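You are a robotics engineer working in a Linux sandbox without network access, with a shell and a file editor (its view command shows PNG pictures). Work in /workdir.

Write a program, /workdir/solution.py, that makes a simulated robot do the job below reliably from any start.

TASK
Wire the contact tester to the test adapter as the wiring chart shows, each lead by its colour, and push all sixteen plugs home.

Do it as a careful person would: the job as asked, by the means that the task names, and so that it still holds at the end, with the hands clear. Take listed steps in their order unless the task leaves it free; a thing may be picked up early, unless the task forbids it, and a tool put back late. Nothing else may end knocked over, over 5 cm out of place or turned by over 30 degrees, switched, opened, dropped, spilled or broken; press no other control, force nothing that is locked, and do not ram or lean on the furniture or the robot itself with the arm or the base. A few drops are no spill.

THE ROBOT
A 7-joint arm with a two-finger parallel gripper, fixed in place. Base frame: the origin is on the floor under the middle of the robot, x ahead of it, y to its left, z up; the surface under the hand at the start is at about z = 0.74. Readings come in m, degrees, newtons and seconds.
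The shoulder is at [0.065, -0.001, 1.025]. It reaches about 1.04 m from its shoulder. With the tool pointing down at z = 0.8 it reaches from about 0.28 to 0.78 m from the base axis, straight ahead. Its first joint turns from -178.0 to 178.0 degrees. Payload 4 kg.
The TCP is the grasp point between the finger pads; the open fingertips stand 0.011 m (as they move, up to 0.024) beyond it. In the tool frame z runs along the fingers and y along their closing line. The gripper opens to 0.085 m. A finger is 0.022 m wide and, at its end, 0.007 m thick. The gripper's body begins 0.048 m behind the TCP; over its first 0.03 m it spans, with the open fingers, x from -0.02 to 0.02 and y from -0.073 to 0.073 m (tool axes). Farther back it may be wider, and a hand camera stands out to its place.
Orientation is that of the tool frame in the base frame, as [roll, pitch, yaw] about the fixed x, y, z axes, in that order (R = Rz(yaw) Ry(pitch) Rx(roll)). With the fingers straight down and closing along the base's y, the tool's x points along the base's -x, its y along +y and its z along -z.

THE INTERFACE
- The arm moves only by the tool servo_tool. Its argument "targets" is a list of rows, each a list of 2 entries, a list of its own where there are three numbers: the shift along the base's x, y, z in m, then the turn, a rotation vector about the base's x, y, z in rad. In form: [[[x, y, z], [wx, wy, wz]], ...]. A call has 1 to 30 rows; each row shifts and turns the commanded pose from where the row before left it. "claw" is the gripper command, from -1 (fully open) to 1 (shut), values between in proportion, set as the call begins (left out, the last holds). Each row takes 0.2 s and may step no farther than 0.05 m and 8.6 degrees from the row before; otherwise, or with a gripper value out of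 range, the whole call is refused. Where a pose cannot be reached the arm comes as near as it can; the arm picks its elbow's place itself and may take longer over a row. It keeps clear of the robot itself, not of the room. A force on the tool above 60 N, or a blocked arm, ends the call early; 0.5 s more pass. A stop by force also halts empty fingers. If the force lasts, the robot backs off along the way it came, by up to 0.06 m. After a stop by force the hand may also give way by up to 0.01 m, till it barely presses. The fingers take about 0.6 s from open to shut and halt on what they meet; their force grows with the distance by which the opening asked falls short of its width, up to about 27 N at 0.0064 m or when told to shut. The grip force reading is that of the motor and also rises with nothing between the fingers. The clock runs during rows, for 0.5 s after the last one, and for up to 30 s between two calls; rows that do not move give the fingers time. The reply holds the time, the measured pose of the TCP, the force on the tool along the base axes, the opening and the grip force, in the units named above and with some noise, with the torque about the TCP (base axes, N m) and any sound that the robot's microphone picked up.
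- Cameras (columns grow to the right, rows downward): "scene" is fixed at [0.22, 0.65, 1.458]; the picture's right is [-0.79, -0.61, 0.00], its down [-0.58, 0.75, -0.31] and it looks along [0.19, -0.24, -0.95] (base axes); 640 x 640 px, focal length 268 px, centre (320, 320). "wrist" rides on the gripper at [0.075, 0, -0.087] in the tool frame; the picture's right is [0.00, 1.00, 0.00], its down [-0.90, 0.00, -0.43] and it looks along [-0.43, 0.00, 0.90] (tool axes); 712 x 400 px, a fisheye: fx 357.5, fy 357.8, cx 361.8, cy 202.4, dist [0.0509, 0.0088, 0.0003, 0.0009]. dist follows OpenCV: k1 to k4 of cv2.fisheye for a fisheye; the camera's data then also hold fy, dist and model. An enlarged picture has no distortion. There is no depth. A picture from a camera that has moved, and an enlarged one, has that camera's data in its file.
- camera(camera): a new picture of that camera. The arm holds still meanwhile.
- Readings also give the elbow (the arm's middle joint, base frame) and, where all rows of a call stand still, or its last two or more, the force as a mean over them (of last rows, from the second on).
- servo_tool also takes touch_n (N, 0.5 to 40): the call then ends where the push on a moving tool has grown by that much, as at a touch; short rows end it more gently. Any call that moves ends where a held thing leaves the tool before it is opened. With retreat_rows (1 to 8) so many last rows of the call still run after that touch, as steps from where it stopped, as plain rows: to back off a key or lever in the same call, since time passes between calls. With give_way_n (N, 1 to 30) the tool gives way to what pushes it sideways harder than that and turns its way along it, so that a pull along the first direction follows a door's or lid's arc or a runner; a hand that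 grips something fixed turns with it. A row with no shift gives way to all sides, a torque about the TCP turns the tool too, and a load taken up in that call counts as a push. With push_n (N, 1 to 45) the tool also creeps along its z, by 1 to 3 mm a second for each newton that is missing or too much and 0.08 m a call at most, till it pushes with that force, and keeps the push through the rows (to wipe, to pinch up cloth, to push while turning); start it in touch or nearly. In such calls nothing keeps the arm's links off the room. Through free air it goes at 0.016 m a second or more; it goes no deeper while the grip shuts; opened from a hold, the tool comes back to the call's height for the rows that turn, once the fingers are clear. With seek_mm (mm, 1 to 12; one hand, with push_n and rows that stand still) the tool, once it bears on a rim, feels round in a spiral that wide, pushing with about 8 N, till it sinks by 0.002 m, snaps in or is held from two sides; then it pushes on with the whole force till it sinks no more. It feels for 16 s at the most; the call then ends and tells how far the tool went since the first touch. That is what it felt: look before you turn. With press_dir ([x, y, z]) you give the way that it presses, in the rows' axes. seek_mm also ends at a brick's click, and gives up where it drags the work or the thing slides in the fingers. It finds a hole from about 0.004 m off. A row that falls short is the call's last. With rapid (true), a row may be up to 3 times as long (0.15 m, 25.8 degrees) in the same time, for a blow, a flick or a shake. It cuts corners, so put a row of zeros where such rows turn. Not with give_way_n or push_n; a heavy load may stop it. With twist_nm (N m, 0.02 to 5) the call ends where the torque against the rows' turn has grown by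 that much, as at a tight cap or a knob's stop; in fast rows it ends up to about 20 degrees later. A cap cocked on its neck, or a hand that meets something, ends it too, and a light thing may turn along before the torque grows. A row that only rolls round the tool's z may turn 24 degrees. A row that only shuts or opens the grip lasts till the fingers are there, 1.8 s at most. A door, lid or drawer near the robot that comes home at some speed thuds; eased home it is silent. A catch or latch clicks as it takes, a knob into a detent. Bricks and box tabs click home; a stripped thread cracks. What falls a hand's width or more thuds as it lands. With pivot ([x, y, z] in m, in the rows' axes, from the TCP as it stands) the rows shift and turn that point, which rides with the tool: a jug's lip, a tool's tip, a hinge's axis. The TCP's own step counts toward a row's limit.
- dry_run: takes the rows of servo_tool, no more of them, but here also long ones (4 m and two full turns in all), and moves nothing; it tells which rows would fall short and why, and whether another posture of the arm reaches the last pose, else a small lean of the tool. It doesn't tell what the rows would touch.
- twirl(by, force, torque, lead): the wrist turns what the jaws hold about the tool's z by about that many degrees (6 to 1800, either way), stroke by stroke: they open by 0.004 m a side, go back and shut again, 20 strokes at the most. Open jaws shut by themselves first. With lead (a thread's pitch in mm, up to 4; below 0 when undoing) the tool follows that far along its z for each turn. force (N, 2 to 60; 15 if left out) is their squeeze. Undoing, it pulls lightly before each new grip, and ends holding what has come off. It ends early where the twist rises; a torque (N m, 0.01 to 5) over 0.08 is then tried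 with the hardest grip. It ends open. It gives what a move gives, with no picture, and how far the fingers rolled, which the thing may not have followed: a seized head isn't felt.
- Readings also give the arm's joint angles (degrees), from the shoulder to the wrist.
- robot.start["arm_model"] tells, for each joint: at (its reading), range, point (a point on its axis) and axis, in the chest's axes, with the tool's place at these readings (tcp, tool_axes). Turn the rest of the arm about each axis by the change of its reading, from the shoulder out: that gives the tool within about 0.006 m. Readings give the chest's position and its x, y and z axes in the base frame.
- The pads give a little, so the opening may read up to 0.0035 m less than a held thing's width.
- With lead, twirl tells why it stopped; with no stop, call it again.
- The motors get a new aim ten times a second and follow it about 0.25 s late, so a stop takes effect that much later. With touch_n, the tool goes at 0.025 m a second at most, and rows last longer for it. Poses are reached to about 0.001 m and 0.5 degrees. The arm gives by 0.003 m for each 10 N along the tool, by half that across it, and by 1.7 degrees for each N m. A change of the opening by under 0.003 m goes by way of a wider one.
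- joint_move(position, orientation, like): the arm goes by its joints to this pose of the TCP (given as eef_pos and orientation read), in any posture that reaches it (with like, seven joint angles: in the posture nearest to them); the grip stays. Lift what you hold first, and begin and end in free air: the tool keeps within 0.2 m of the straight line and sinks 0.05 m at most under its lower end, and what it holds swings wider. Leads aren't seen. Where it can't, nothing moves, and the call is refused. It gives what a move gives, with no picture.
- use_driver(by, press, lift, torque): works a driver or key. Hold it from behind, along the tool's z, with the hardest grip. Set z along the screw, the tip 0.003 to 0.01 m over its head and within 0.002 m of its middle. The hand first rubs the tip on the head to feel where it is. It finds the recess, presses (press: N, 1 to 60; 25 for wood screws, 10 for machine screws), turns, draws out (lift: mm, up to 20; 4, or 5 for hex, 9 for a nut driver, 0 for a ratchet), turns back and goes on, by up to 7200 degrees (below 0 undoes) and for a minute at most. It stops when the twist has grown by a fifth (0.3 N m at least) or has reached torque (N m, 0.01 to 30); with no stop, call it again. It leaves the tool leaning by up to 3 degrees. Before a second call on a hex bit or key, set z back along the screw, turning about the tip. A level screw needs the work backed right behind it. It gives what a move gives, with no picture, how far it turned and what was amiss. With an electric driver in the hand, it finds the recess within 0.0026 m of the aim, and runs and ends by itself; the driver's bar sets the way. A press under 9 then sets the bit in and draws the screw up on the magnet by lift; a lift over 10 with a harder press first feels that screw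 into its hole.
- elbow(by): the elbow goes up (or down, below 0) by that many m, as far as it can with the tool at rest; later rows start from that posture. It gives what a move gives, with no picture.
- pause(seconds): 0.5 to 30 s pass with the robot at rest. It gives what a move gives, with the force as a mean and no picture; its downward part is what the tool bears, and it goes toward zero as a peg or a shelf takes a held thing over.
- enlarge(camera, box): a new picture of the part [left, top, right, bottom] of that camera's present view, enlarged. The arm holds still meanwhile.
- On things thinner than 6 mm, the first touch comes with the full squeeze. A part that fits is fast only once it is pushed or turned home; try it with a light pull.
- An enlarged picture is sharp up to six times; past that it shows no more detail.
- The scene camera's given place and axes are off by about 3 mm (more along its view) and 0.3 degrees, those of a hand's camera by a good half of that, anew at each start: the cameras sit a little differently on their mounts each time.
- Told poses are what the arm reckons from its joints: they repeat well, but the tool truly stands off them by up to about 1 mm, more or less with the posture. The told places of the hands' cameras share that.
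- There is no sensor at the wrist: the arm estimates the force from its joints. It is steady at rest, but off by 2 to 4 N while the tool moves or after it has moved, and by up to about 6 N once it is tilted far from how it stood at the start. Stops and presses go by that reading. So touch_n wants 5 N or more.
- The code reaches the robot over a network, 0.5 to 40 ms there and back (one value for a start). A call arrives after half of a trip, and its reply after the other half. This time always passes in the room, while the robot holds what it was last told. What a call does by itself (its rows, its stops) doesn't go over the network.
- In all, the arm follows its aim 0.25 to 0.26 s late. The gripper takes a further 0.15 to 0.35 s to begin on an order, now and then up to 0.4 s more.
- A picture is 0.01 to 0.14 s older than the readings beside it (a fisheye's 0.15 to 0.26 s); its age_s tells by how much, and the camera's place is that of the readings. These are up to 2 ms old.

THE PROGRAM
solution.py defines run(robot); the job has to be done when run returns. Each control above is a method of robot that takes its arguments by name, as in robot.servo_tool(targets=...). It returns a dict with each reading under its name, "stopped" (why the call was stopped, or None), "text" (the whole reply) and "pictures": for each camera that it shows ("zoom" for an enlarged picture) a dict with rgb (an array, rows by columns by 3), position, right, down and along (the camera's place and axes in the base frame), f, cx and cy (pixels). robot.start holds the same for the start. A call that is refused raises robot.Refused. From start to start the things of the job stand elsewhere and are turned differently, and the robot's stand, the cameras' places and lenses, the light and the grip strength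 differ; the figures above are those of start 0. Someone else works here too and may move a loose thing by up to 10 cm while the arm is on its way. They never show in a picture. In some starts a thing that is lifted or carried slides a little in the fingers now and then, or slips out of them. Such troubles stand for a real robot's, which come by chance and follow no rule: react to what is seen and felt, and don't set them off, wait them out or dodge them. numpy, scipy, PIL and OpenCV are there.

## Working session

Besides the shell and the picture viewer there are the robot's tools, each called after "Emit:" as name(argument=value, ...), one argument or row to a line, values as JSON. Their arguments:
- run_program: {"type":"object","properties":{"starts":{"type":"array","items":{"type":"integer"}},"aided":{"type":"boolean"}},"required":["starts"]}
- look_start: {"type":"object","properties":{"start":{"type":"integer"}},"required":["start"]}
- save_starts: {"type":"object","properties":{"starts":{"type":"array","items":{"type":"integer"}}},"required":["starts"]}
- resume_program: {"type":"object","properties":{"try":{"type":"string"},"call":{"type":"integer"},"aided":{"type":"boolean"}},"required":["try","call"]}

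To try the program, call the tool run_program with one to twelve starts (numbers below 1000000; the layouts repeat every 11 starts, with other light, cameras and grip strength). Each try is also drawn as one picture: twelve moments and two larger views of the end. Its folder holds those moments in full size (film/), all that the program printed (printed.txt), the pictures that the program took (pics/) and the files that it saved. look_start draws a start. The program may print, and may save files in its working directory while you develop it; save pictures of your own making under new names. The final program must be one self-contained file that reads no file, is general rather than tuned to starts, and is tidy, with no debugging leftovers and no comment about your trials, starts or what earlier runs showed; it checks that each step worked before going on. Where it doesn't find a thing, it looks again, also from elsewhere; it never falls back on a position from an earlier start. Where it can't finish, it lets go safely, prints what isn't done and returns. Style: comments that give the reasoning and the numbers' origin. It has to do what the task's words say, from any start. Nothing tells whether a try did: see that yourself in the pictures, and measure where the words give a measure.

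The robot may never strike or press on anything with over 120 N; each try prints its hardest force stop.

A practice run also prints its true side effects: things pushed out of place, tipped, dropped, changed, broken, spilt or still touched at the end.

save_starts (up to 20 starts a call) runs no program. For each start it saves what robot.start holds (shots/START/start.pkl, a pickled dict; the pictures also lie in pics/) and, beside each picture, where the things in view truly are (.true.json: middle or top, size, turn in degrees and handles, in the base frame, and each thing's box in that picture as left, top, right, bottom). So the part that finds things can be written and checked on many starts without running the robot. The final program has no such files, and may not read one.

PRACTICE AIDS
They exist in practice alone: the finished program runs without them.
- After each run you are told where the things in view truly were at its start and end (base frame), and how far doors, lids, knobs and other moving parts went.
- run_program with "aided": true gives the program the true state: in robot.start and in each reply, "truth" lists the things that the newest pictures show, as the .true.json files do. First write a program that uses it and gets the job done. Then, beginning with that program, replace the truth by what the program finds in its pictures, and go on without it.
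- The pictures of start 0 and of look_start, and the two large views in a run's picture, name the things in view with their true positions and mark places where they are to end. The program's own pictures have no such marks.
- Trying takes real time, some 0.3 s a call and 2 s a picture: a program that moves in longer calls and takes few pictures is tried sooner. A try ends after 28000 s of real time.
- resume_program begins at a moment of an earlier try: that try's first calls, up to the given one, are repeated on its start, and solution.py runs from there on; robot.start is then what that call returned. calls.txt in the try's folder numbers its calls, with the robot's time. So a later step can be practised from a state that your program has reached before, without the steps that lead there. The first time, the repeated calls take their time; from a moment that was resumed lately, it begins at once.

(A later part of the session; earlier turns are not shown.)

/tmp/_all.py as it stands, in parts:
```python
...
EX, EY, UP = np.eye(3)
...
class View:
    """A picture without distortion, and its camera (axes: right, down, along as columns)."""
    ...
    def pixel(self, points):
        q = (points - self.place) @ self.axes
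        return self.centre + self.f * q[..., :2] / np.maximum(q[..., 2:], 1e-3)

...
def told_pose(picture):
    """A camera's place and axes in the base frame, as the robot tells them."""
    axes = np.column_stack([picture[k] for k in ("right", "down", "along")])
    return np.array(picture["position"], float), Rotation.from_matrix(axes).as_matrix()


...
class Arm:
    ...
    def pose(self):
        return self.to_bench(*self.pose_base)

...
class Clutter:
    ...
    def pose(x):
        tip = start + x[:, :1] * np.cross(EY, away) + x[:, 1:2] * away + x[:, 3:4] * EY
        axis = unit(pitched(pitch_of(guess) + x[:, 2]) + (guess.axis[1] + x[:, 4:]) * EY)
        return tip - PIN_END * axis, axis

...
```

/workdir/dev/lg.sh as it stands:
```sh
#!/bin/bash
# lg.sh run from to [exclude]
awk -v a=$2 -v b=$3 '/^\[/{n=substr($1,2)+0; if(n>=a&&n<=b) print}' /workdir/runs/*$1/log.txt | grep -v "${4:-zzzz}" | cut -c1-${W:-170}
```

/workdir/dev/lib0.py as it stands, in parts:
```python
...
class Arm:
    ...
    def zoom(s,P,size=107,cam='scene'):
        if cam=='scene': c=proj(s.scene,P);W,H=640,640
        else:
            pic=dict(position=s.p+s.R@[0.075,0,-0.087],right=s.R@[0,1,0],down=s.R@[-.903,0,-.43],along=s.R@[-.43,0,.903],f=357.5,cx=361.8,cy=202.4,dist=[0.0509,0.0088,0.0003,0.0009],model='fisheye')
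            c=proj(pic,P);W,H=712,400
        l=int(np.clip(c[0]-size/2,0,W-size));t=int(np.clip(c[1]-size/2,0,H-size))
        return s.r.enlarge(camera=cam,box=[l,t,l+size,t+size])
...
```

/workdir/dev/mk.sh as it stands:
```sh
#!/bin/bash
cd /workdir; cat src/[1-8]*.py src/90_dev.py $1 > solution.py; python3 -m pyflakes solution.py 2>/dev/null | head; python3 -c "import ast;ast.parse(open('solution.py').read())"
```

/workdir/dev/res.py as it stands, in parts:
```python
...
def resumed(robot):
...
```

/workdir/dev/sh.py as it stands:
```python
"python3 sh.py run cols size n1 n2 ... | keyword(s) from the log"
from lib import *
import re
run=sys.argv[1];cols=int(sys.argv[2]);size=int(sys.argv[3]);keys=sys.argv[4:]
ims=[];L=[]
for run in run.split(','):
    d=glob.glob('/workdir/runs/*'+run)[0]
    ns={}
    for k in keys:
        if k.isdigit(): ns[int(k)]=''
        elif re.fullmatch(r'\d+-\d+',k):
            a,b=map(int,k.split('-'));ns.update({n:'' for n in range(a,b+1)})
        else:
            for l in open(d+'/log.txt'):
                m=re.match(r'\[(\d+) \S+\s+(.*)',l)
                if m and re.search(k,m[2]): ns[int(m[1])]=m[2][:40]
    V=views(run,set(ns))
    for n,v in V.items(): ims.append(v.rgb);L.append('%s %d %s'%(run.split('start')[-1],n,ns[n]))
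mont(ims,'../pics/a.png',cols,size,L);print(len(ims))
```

View /workdir/pics/a.png

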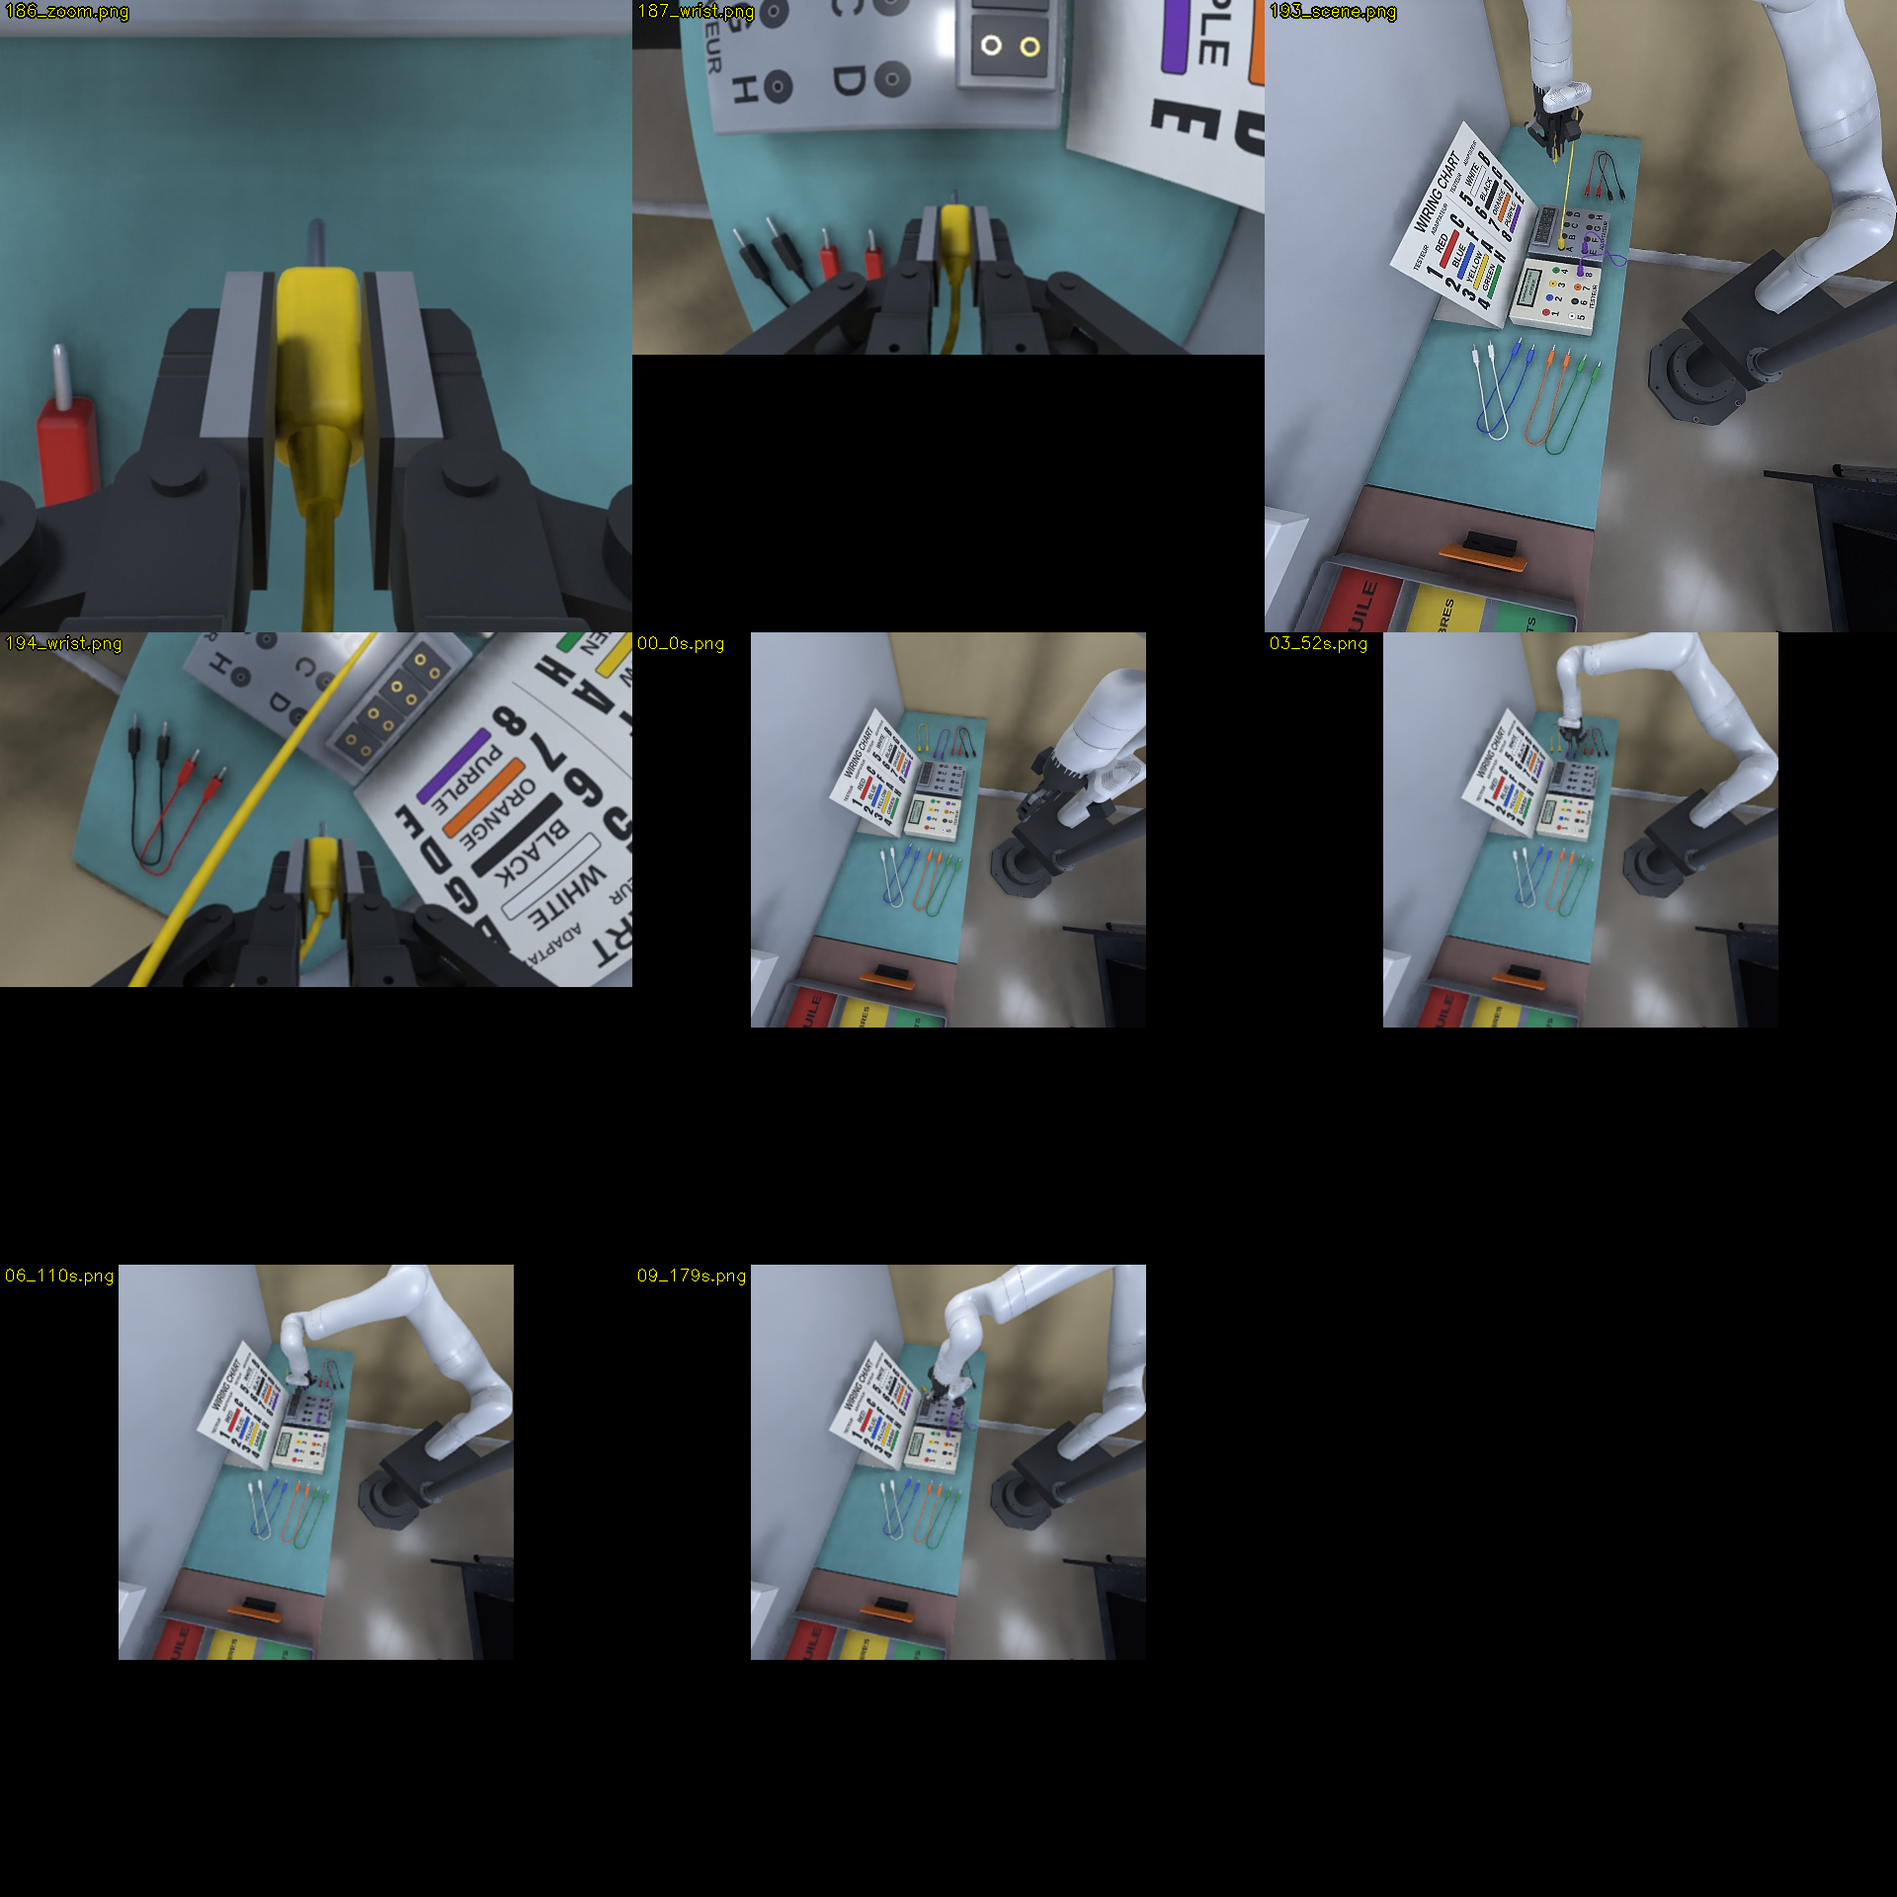

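```bash
cd /workdir/dev; python3 - <<'E'
from u import *
import glob, numpy as np
a=Image.open('../runs/018_start10/pics/193_scene.png').convert('RGB').crop((230,50,370,190)).resize((700,700),Image.LANCZOS)
b=Image.open('../runs/018_start10/film.png').convert('RGB'); print(b.size)
W,H=b.size
b=b.crop((0,H//2,W,H))
c=Image.new('RGB',(max(W,700),700+b.size[1])); c.paste(a,(0,0)); c.paste(b,(0,700)); c.save('../pics/a.png')
E
```

```text
(1280, 1000)
```

View /workdir/pics/a.png

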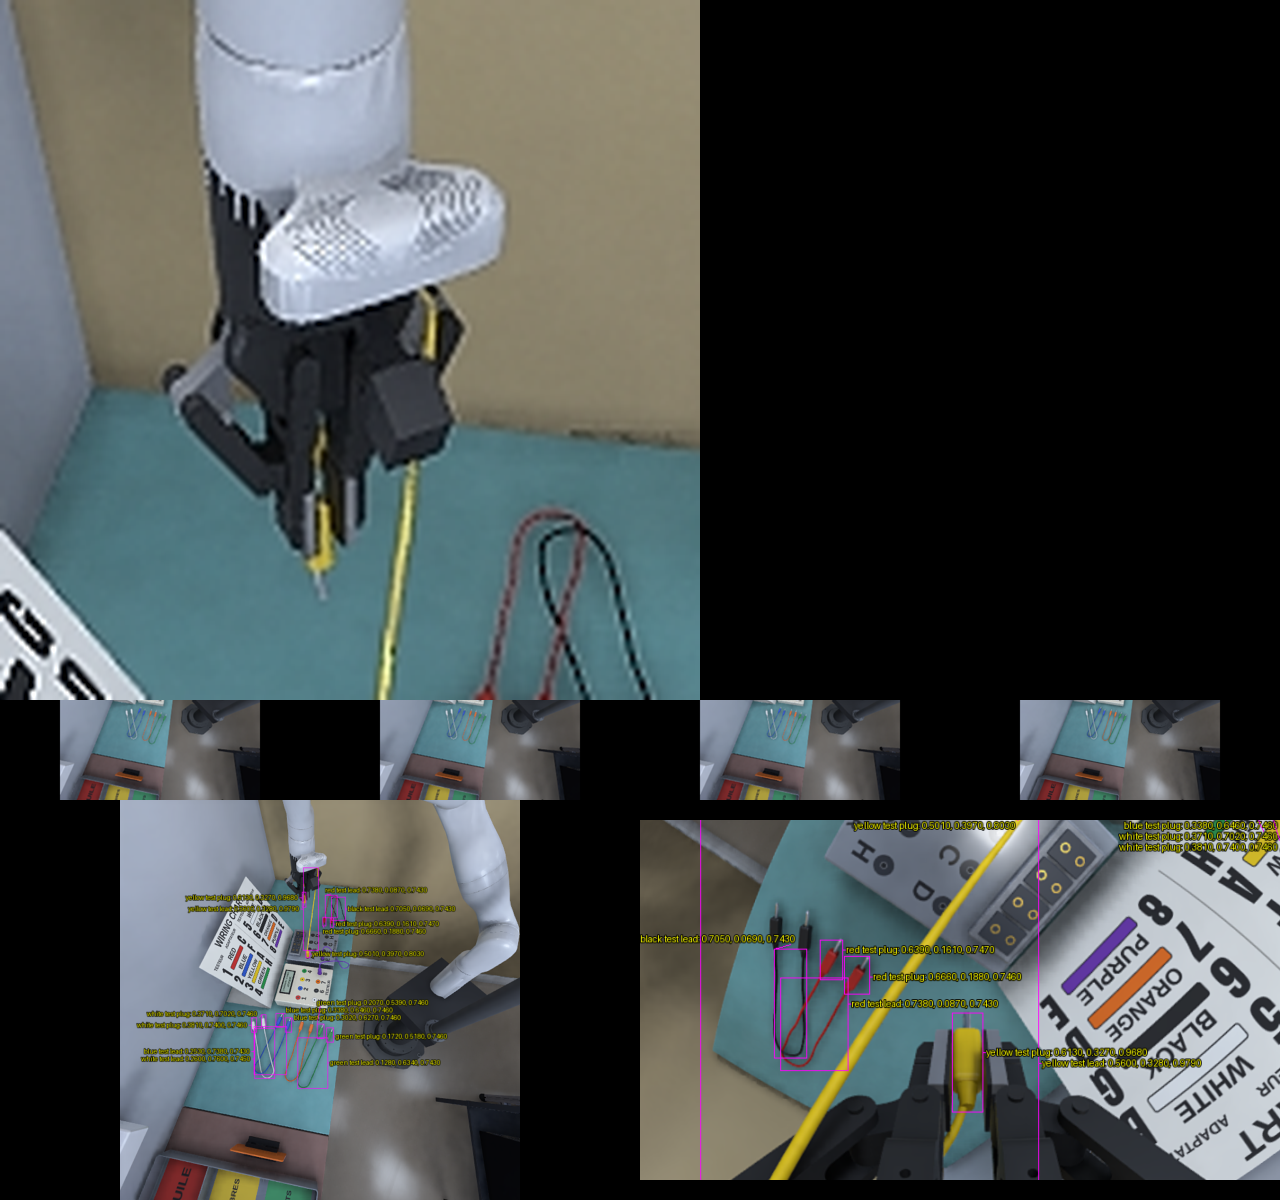

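```bash
cd /workdir; W=200 dev/lg.sh 017_start9 640 730 "peck" | head -50; echo ...; W=200 dev/lg.sh 017_start9 880 975 "survey" | head -50
```

```text
[640 942/1370] white x [Plug([-69.3  91.6   6.5] h97 up0 s0.94)]
[640 942/1370]   grasp Plug([-69.3  91.6   6.5] h97 up0 s0.94) pitch 75 skew 0 lean -10 lift 0.002 ease 1.0 cost 4.0833
[643 948/1374]   close Plug([-69.6  90.8   6.5] h98 up0 s0.87) 0.7998
[643 948/1374]   grasp Plug([-69.6  90.8   6.5] h98 up0 s0.87) pitch 75 skew 0 lean -10 lift 0.002 ease 1.0 cost 4.0833
[647 953/1377]   gripped 0.0137 [-0.      0.0006 -0.    ] [-2.9829 -1.9251  0.87  ] [ 76.   46.8   5.2  95.6  23.   28.4 -38.6] 44.8
[647 953/1377]   swivel 0.066 0.3529 74.5821
[651 962/1389]   swivelled [-0.5689  1.1133  0.0724] [-2.8986 -0.9209  0.    ] 7.6604 0.0128
[654 965/1396]   held [-8.7  0.1 23.3] 10.7 0.46 moved [-0.4  0.4 -3.4] 3.0 0.0128 guess -0.0066 0.0 0.0264 7.6604
[654 965/1396]   stance B -35.0 1.0 0.7399
[658 974/1411]   held [-8.7  0.  23.1] 11.0 0.68 moved [ 0.2 -0.4 -0.2] 0.3 0.0128 guess -0.0087 0.0001 0.0233 10.6854
[658 974/1411]   ring [-0.5  0.7 -0. ]
[668 983/1427] HEARD snap
[668 985/1427]   push -18.1 [-1.8 -1.6  2.3] snap True 0.0128 45.1
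[671 987/1431]   seat 0.25 0.7315 0.7315 0.6979 [ 0.1 -0.1]
[673 989/1434] RESULT white B home
[673 989/1434] survey [-0.13 -0.01  0.  ] 0.0 75.0 -0.3379
[677 995/1439] orange x [Plug([-101.6  -57.9    6.5] h-2 up0 s0.92), Plug([-115.   -12.     6.5] h-3 up0 s0.91)]
[677 995/1440]   grasp Plug([-101.6  -57.9    6.5] h-2 up0 s0.92) pitch 75 skew 0 lean 0 lift 0.0 ease 0.7238 cost 1.5785
[677 995/1440]   grasp Plug([-115.   -12.     6.5] h-3 up0 s0.91) pitch 75 skew 0 lean 0 lift 0.0 ease 0.8534 cost 1.1898
[679 998/1442]   close Plug([-115.5  -12.     6.5] h-3 up0 s0.90) 0.8887
[679 998/1442]   grasp Plug([-115.5  -12.     6.5] h-3 up0 s0.90) pitch 75 skew 0 lean 0 lift 0.0 ease 0.8525 cost 1.1924
[683 1003/1446]   gripped 0.0128 [-0.0003 -0.0004 -0.0001] [-2.7005 -1.1329  2.09  ] [  92.2   51.    19.    86.6   -3.3   53.4 -124.4] 44.9
[683 1003/1446]   swivel 0.033 0.7534 74.8998
[686 1010/1457]   swivelled [-1.1062 -0.4653  0.2249] [-3.04  -0.921  0.5  ] 10.1195 0.0128
[689 1013/1462]   held [-7.7 -0.1 24.2] 12.6 0.66 moved [-1.4 -0.2 -0.8] 2.5 0.0128 guess -0.0049 0.0 0.0247 10.1195
[689 1013/1462]   stance 7 -20.0 1.0 1.6894
[692 1018/1476]   held [-14.1  -0.1  32.3] 29.8 0.66 moved [ 3.  -0.2  4.5] 17.2 0.0128 guess -0.0077 -0.0001 0.0242 12.6195
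[692 1018/1476]   swivel -0.0 1.1712 29.775
[695 1028/1493]   swivelled [-1.1991  0.0006  0.7838] [-3.3234  0.0688  0.    ] 10.8641 0.0128
[698 1030/1500]   held [-10.5   0.   26.7] -2.0 0.57 moved [-2.7  0.1 -5.5] -12.9 0.0128 guess -0.0154 -0.0001 0.0327 10.8641
[698 1030/1500]   stance 7 -35.0 1.0 0.5701
[701 1036/1512]   held [-12.2   0.1  29.1] 1.4 0.67 moved [0.3 0.  2.4] 3.4 0.0128 guess -0.0105 0.0 0.0267 -2.0
[701 1036/1512]   ring None
[707 1042/1531]   held [-13.    0.1  30. ] 1.8 0.73 moved [-0.6 -0.   0.9] 0.4 0.0128 guess -0.0122 0.0001 0.0291 1.4
[707 1042/1531]   ring [0.  0.3 0. ]
[713 1047/1552]   held [-14.6   0.   32.1] 4.1 0.7 moved [-0.2 -0.2  2. ] 2.3 0.0128 guess -0.013 0.0001 0.03 1.85
[713 1047/1552]   ring [ 0.1  0.4 -0. ]
[719 1053/1570]   held [-15.8   0.1  33.8] 5.4 0.67 moved [-0.4 -0.   1.6] 1.3 0.0128 guess -0.0146 0.0 0.0321 4.125
[719 1053/1570]   ring None
[723 1057/1583] TROUBLE the pin didn't find its socket
[728 1068/1600] survey [-0.13 -0.01  0.  ] 0.0 75.0 -0.7752
...
[882 1290/2103]   peck [0.4 0.2 0. ] [-0.2 -0.1 -8.8] [-1.9 -2.1  4.5] False
[883 1290/2108] HEARD snap
[883 1292/2108]   push -18.2 [-0.4 -2.3  1.7] snap True 0.0128 45.2
[886 1294/2112]   seat 0.0 0.7916 0.7916 0.8157 [-0.  -0.2]
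[888 1296/2115] RESULT red 1 home
[892 1300/2121] inspect {'1': None, '2': None, '3': 0.75, '4': 1.0, '5': None, '6': None, '7': None, '8': None}
[896 1304/2127] inspect {'1': 0.0, '2': 0.25, '5': None, '6': None, '7': None, '8': None}
[900 1310/2135] inspect {'5': None, '6': -0.5, '7': 0.75, '8': 2.0}
[904 1314/2142] inspect {'A': 0.25, 'B': 0.5, 'C': 0.0, 'D': 0.0, 'E': None, 'F': 0.0, 'G': None, 'H': None}
[908 1320/2149] inspect {'E': None, 'G': 0.5, 'H': None}
[912 1325/2156] inspect {'E': None, 'H': -0.25}
[912 1325/2156] INSPECT 5
[912 1325/2156]   stance 5 -135.0 1.0 0.3197
[916 1334/2170]   press [-0.3  0.3 -0.2] [-1.1 -2.6  1.7]  True 0.0097
[920 1337/2177]   seat 0.25 0.5808 0.5808 0.6927 [0.9 0.5]
[921 1339/2179] INSPECT 8
[921 1339/2179]   stance 8 -160.0 1.0 1.2685
[925 1346/2206]   press [-0.9  0.4  4.5] [-0.1 -4.1  5.7]  True 0.0097
[929 1349/2228]   seat 5.25 0.4843 0.2083 0.1746 [-0.3  0.1]
[930 1349/2236] STOP stopped in row 1: the force on the tool passed its limit at 60 N (the readings are from after the stop); the commanded pose is now the measured one
[930 1351/2236]   unplug 0.0132
[931 1351/2247] HEARD pop
[931 1353/2247]   unplugged pop [-2.4027 -2.547   1.3   ] 0.0128
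[933 1354/2254]   held [-4.6 -0.4 30.6] 15.8 0.6 moved [-0.3 -0.9  0.4] 3.4 0.0128 guess -0.0024 -0.0 0.0298 12.4001
[933 1354/2254]   ring [0.1 0.2 0. ]
[937 1359/2270]   peck [-0.   0.5  0. ] [-0.4  0.8  0.4] [-0.3 -0.3  1. ] True
[939 1366/2296]   rake 0.025
[944 1370/2312]   peck [-0.4  0.3  0. ] [ 0.3  0.1 -9.4] [-1.3 -2.6  5.7] False
[945 1370/2320] HEARD snap
[945 1373/2320]   push -18.6 [-0.8 -1.3  1.3] snap True 0.0128 39.7
[948 1379/2339]   seat 0.5 0.5412 0.5412 0.5033 [-0.2  0.1]
[950 1381/2344] RESULT purple 8 home
[950 1381/2344] INSPECT E
[950 1381/2344]   stance E 135.0 1.0 0.4293
[954 1389/2357]   press [ -0.3  -0.9 -18.2] [-1.4 -1.6 -0.1]  False 0.0084
[954 1389/2357] TROUBLE no plug stands in socket E
[960 1397/2366] purple x []
[964 1400/2370] purple x [Plug([ 321.9 -100.3   56.5] h31 up0 s0.92), Plug([236.3 142.7  73.5] h180 up-1 s0.65)]
[964 1400/2370]   grasp Plug([ 321.9 -100.3   56.5] h31 up0 s0.92) pitch 90 skew 0 lean 10 lift 0.002 ease 0.9606 cost 10.9516
[964 1400/2370] FISH purple 8 [Plug([ 321.9 -100.3   56.5] h31 up0 s0.92)]
[964 1400/2370]   stance 8 -175.0 1.0 2.3272
[968 1410/2387]   straddle [-11.0193  -0.5508   2.5221]
[968 1410/2387] TROUBLE the fingers can't get at socket 8
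[973 1417/2396] purple x []
```

```bash
cd /workdir/dev; W=200 ./lg.sh 017_start9 700 723 | grep peck; python3 sh.py 017_start9 5 400 673 675 677 689 692 698 701 707 713 719 730-740 888 892 929 950
```

```text
[705 1040/1525]   peck [ 0.2 -0.4  0. ] [-0.5  0.1 -7.6] [-1.3 -2.9  5.6] False
[711 1046/1545]   peck [-0.4 -0.2  0. ] [-0.   0.7 -8.5] [-2.7 -1.   1.2] False
[717 1052/1563]   peck [-0.1  0.1  0. ] [-0.3  0.4 -9.3] [-1.6  0.1  2.5] False
[723 1057/1583]   peck [0.2 0.1 0. ] [-0.1  0.2 -8.3] [-0.6 -0.9  2.4] False
17
```

View /workdir/pics/a.png

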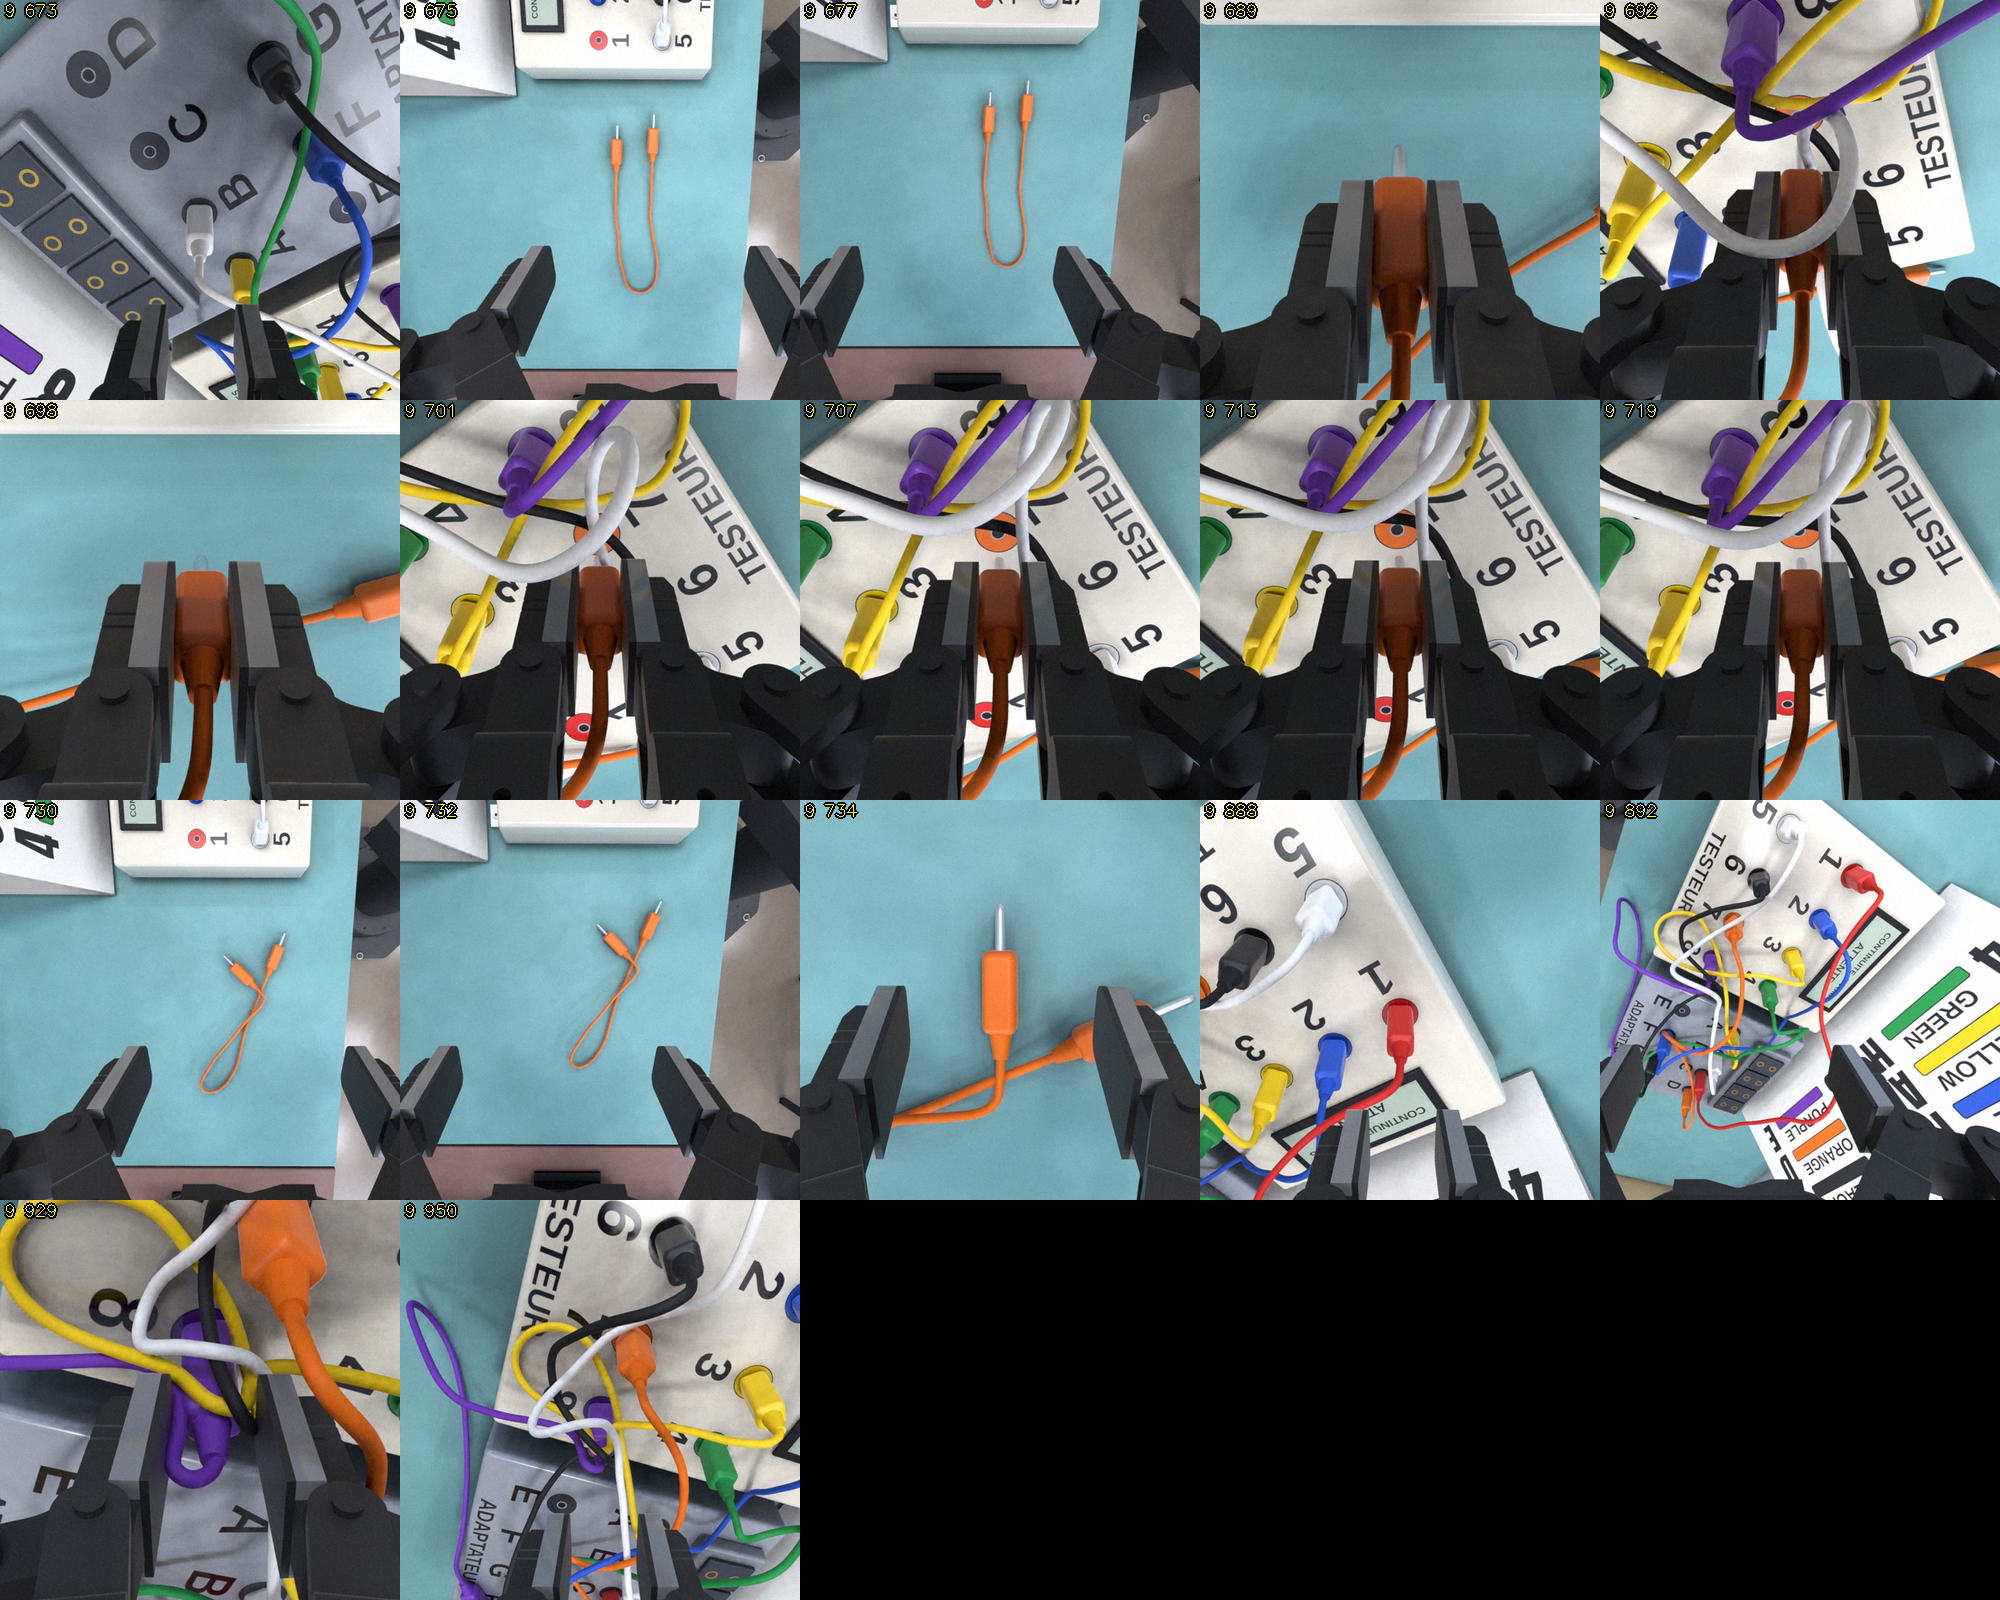

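```bash
cd /workdir/dev; grep -h "HEARD" ../runs/017_start9/log.txt | grep -v "HEARD snap" | head -12 | tr '\n' ';'; echo; for s in 0 1 2 3 5 7 8 17; do echo -n "$s: "; grep -h "HEARD" ../runs/017_start$s/log.txt | grep -v "HEARD snap$" | head -12 | tr '\n' ';'; echo; done; cat > e13.py <<'E'
def run(robot):
    job, w, arm = resumed(robot)
    print(arm.pose[0], arm.joints, arm.force, arm.opening)
    pic = robot.camera(camera="scene")["pictures"]["scene"]
    px = View(pic, *told_pose(pic)).pixel(arm.pose_base[0] - 0.04 * UP)
    robot.enlarge(camera="scene", box=[int(px[0] - 70), int(px[1] - 70), int(px[0] + 70), int(px[1] + 70)])
E
python3 res.py 017_start10 371 e13.py
```

```text
[90 139/175] HEARD pop;[153 225/285] HEARD pop;[451 656/832] HEARD pop;[931 1351/2247] HEARD pop;[1063 1555/2623] HEARD pop;[1147 1656/3043] HEARD pop;[1649 2262/3751] HEARD pop;
0: [365 557/703] HEARD pop;
1: [169 247/296] HEARD pop;[673 1008/1347] HEARD pop;[1030 1523/2254] HEARD pop;[1055 1556/2322] HEARD pop;[1081 1589/2387] HEARD pop;[1107 1623/2454] HEARD pop;
2: [165 244/311] HEARD pop;
3: [145 213/274] HEARD pop;
5: [486 652/713] HEARD pop;
7: 
8: [315 472/561] HEARD pop;[451 683/856] HEARD pop;
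17: [90 152/176] HEARD pop;[149 252/331] HEARD pop;[436 693/954] HEARD pop;
{'E': 'purple', '8': 'purple', 'A': 'yellow', '3': 'yellow', '2': 'blue', 'F': 'blue'} None
```

Emit:
resume_program(
  try="017_start10",
  call=371,
  aided=true,
)

```text
start 10: the program ran to its end; ended at 573 s after 3 calls; force stops 0; side effects: wt green lead a on the floor; wt green lead b is still touched; picture: runs/019_start10/film.png
truly, at the start (base frame, m): red test lead middle [0.738, 0.087, 0.743]; red test plug middle [0.639, 0.161, 0.746], turned -54.0 degrees; red test plug middle [0.666, 0.188, 0.746], turned 137.0 degrees; blue test lead middle [0.253, 0.738, 0.743]; blue test plug middle [0.302, 0.627, 0.746], turned 62.0 degrees; blue test plug middle [0.338, 0.646, 0.746], turned 54.0 degrees; yellow test lead middle [0.874, 0.239, 0.743]; yellow test plug middle [0.759, 0.285, 0.746], turned 161.0 degrees; yellow test plug middle [0.779, 0.319, 0.746], turned 147.0 degrees; green test lead middle [0.128, 0.634, 0.743]; green test plug middle [0.172, 0.518, 0.746], turned 126.0 degrees; green test plug middle [0.207, 0.539, 0.746], turned 116.0 degrees; white test lead middle [0.26, 0.76, 0.745]; white test plug middle [0.371, 0.702, 0.746], turned 9.0 degrees; white test plug middle [0.381, 0.74, 0.746], turned 47.0 degrees; black test lead middle [0.705, 0.069, 0.743]
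truly, at the end (base frame, m): blue test lead middle [0.452, 0.442, 0.881]; blue test plug middle [0.388, 0.51, 0.803], turned -45.0 degrees; yellow test lead middle [0.436, 0.457, 0.826]; yellow test plug middle [0.418, 0.48, 0.802], turned 170.0 degrees; yellow test plug middle [0.5, 0.398, 0.803], turned 11.0 degrees; green test lead middle [0.007, 0.3, 0.035]; green test plug middle [0.092, 0.433, 0.008], turned 72.0 degrees; green test plug middle [-0.001, 0.153, 0.155], turned -29.0 degrees; white test lead middle [0.366, 0.565, 0.804]; white test plug middle [0.372, 0.669, 0.753], turned 13.0 degrees; white test plug middle [0.347, 0.674, 0.751], turned 30.0 degrees; orange test lead middle [0.176, 0.669, 0.743]; orange test plug middle [0.237, 0.563, 0.746], turned 167.0 degrees; orange test plug middle [0.27, 0.586, 0.746], turned 132.0 degrees; purple test lead middle [0.404, 0.326, 0.817]; purple test plug middle [0.401, 0.404, 0.802], turned 5.0 degrees
[-0.0182 -0.0599  0.2725] [ 53.9  22.8 -13.3  89.    5.1  47.3  20.7] [-1.4137 -0.567   1.5   ] 0.0
```

```bash
cd /workdir/dev; python3 sh.py 017_start10 4 480 290-380; python3 - <<'E'
from u import *
import glob
a=Image.open('../pics/a.png'); f=sorted(glob.glob('../runs/019_start10/pics/*zoom.png'))[-1]
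b=Image.open(f).convert('RGB').resize((480,480))
c=Image.new('RGB',(a.size[0],a.size[1]+480)); c.paste(a,(0,0)); c.paste(b,(0,a.size[1])); c=c.resize((c.size[0]*5//6,c.size[1]*5//6)); c.save('../pics/a.png')
E
```

```text
14
```

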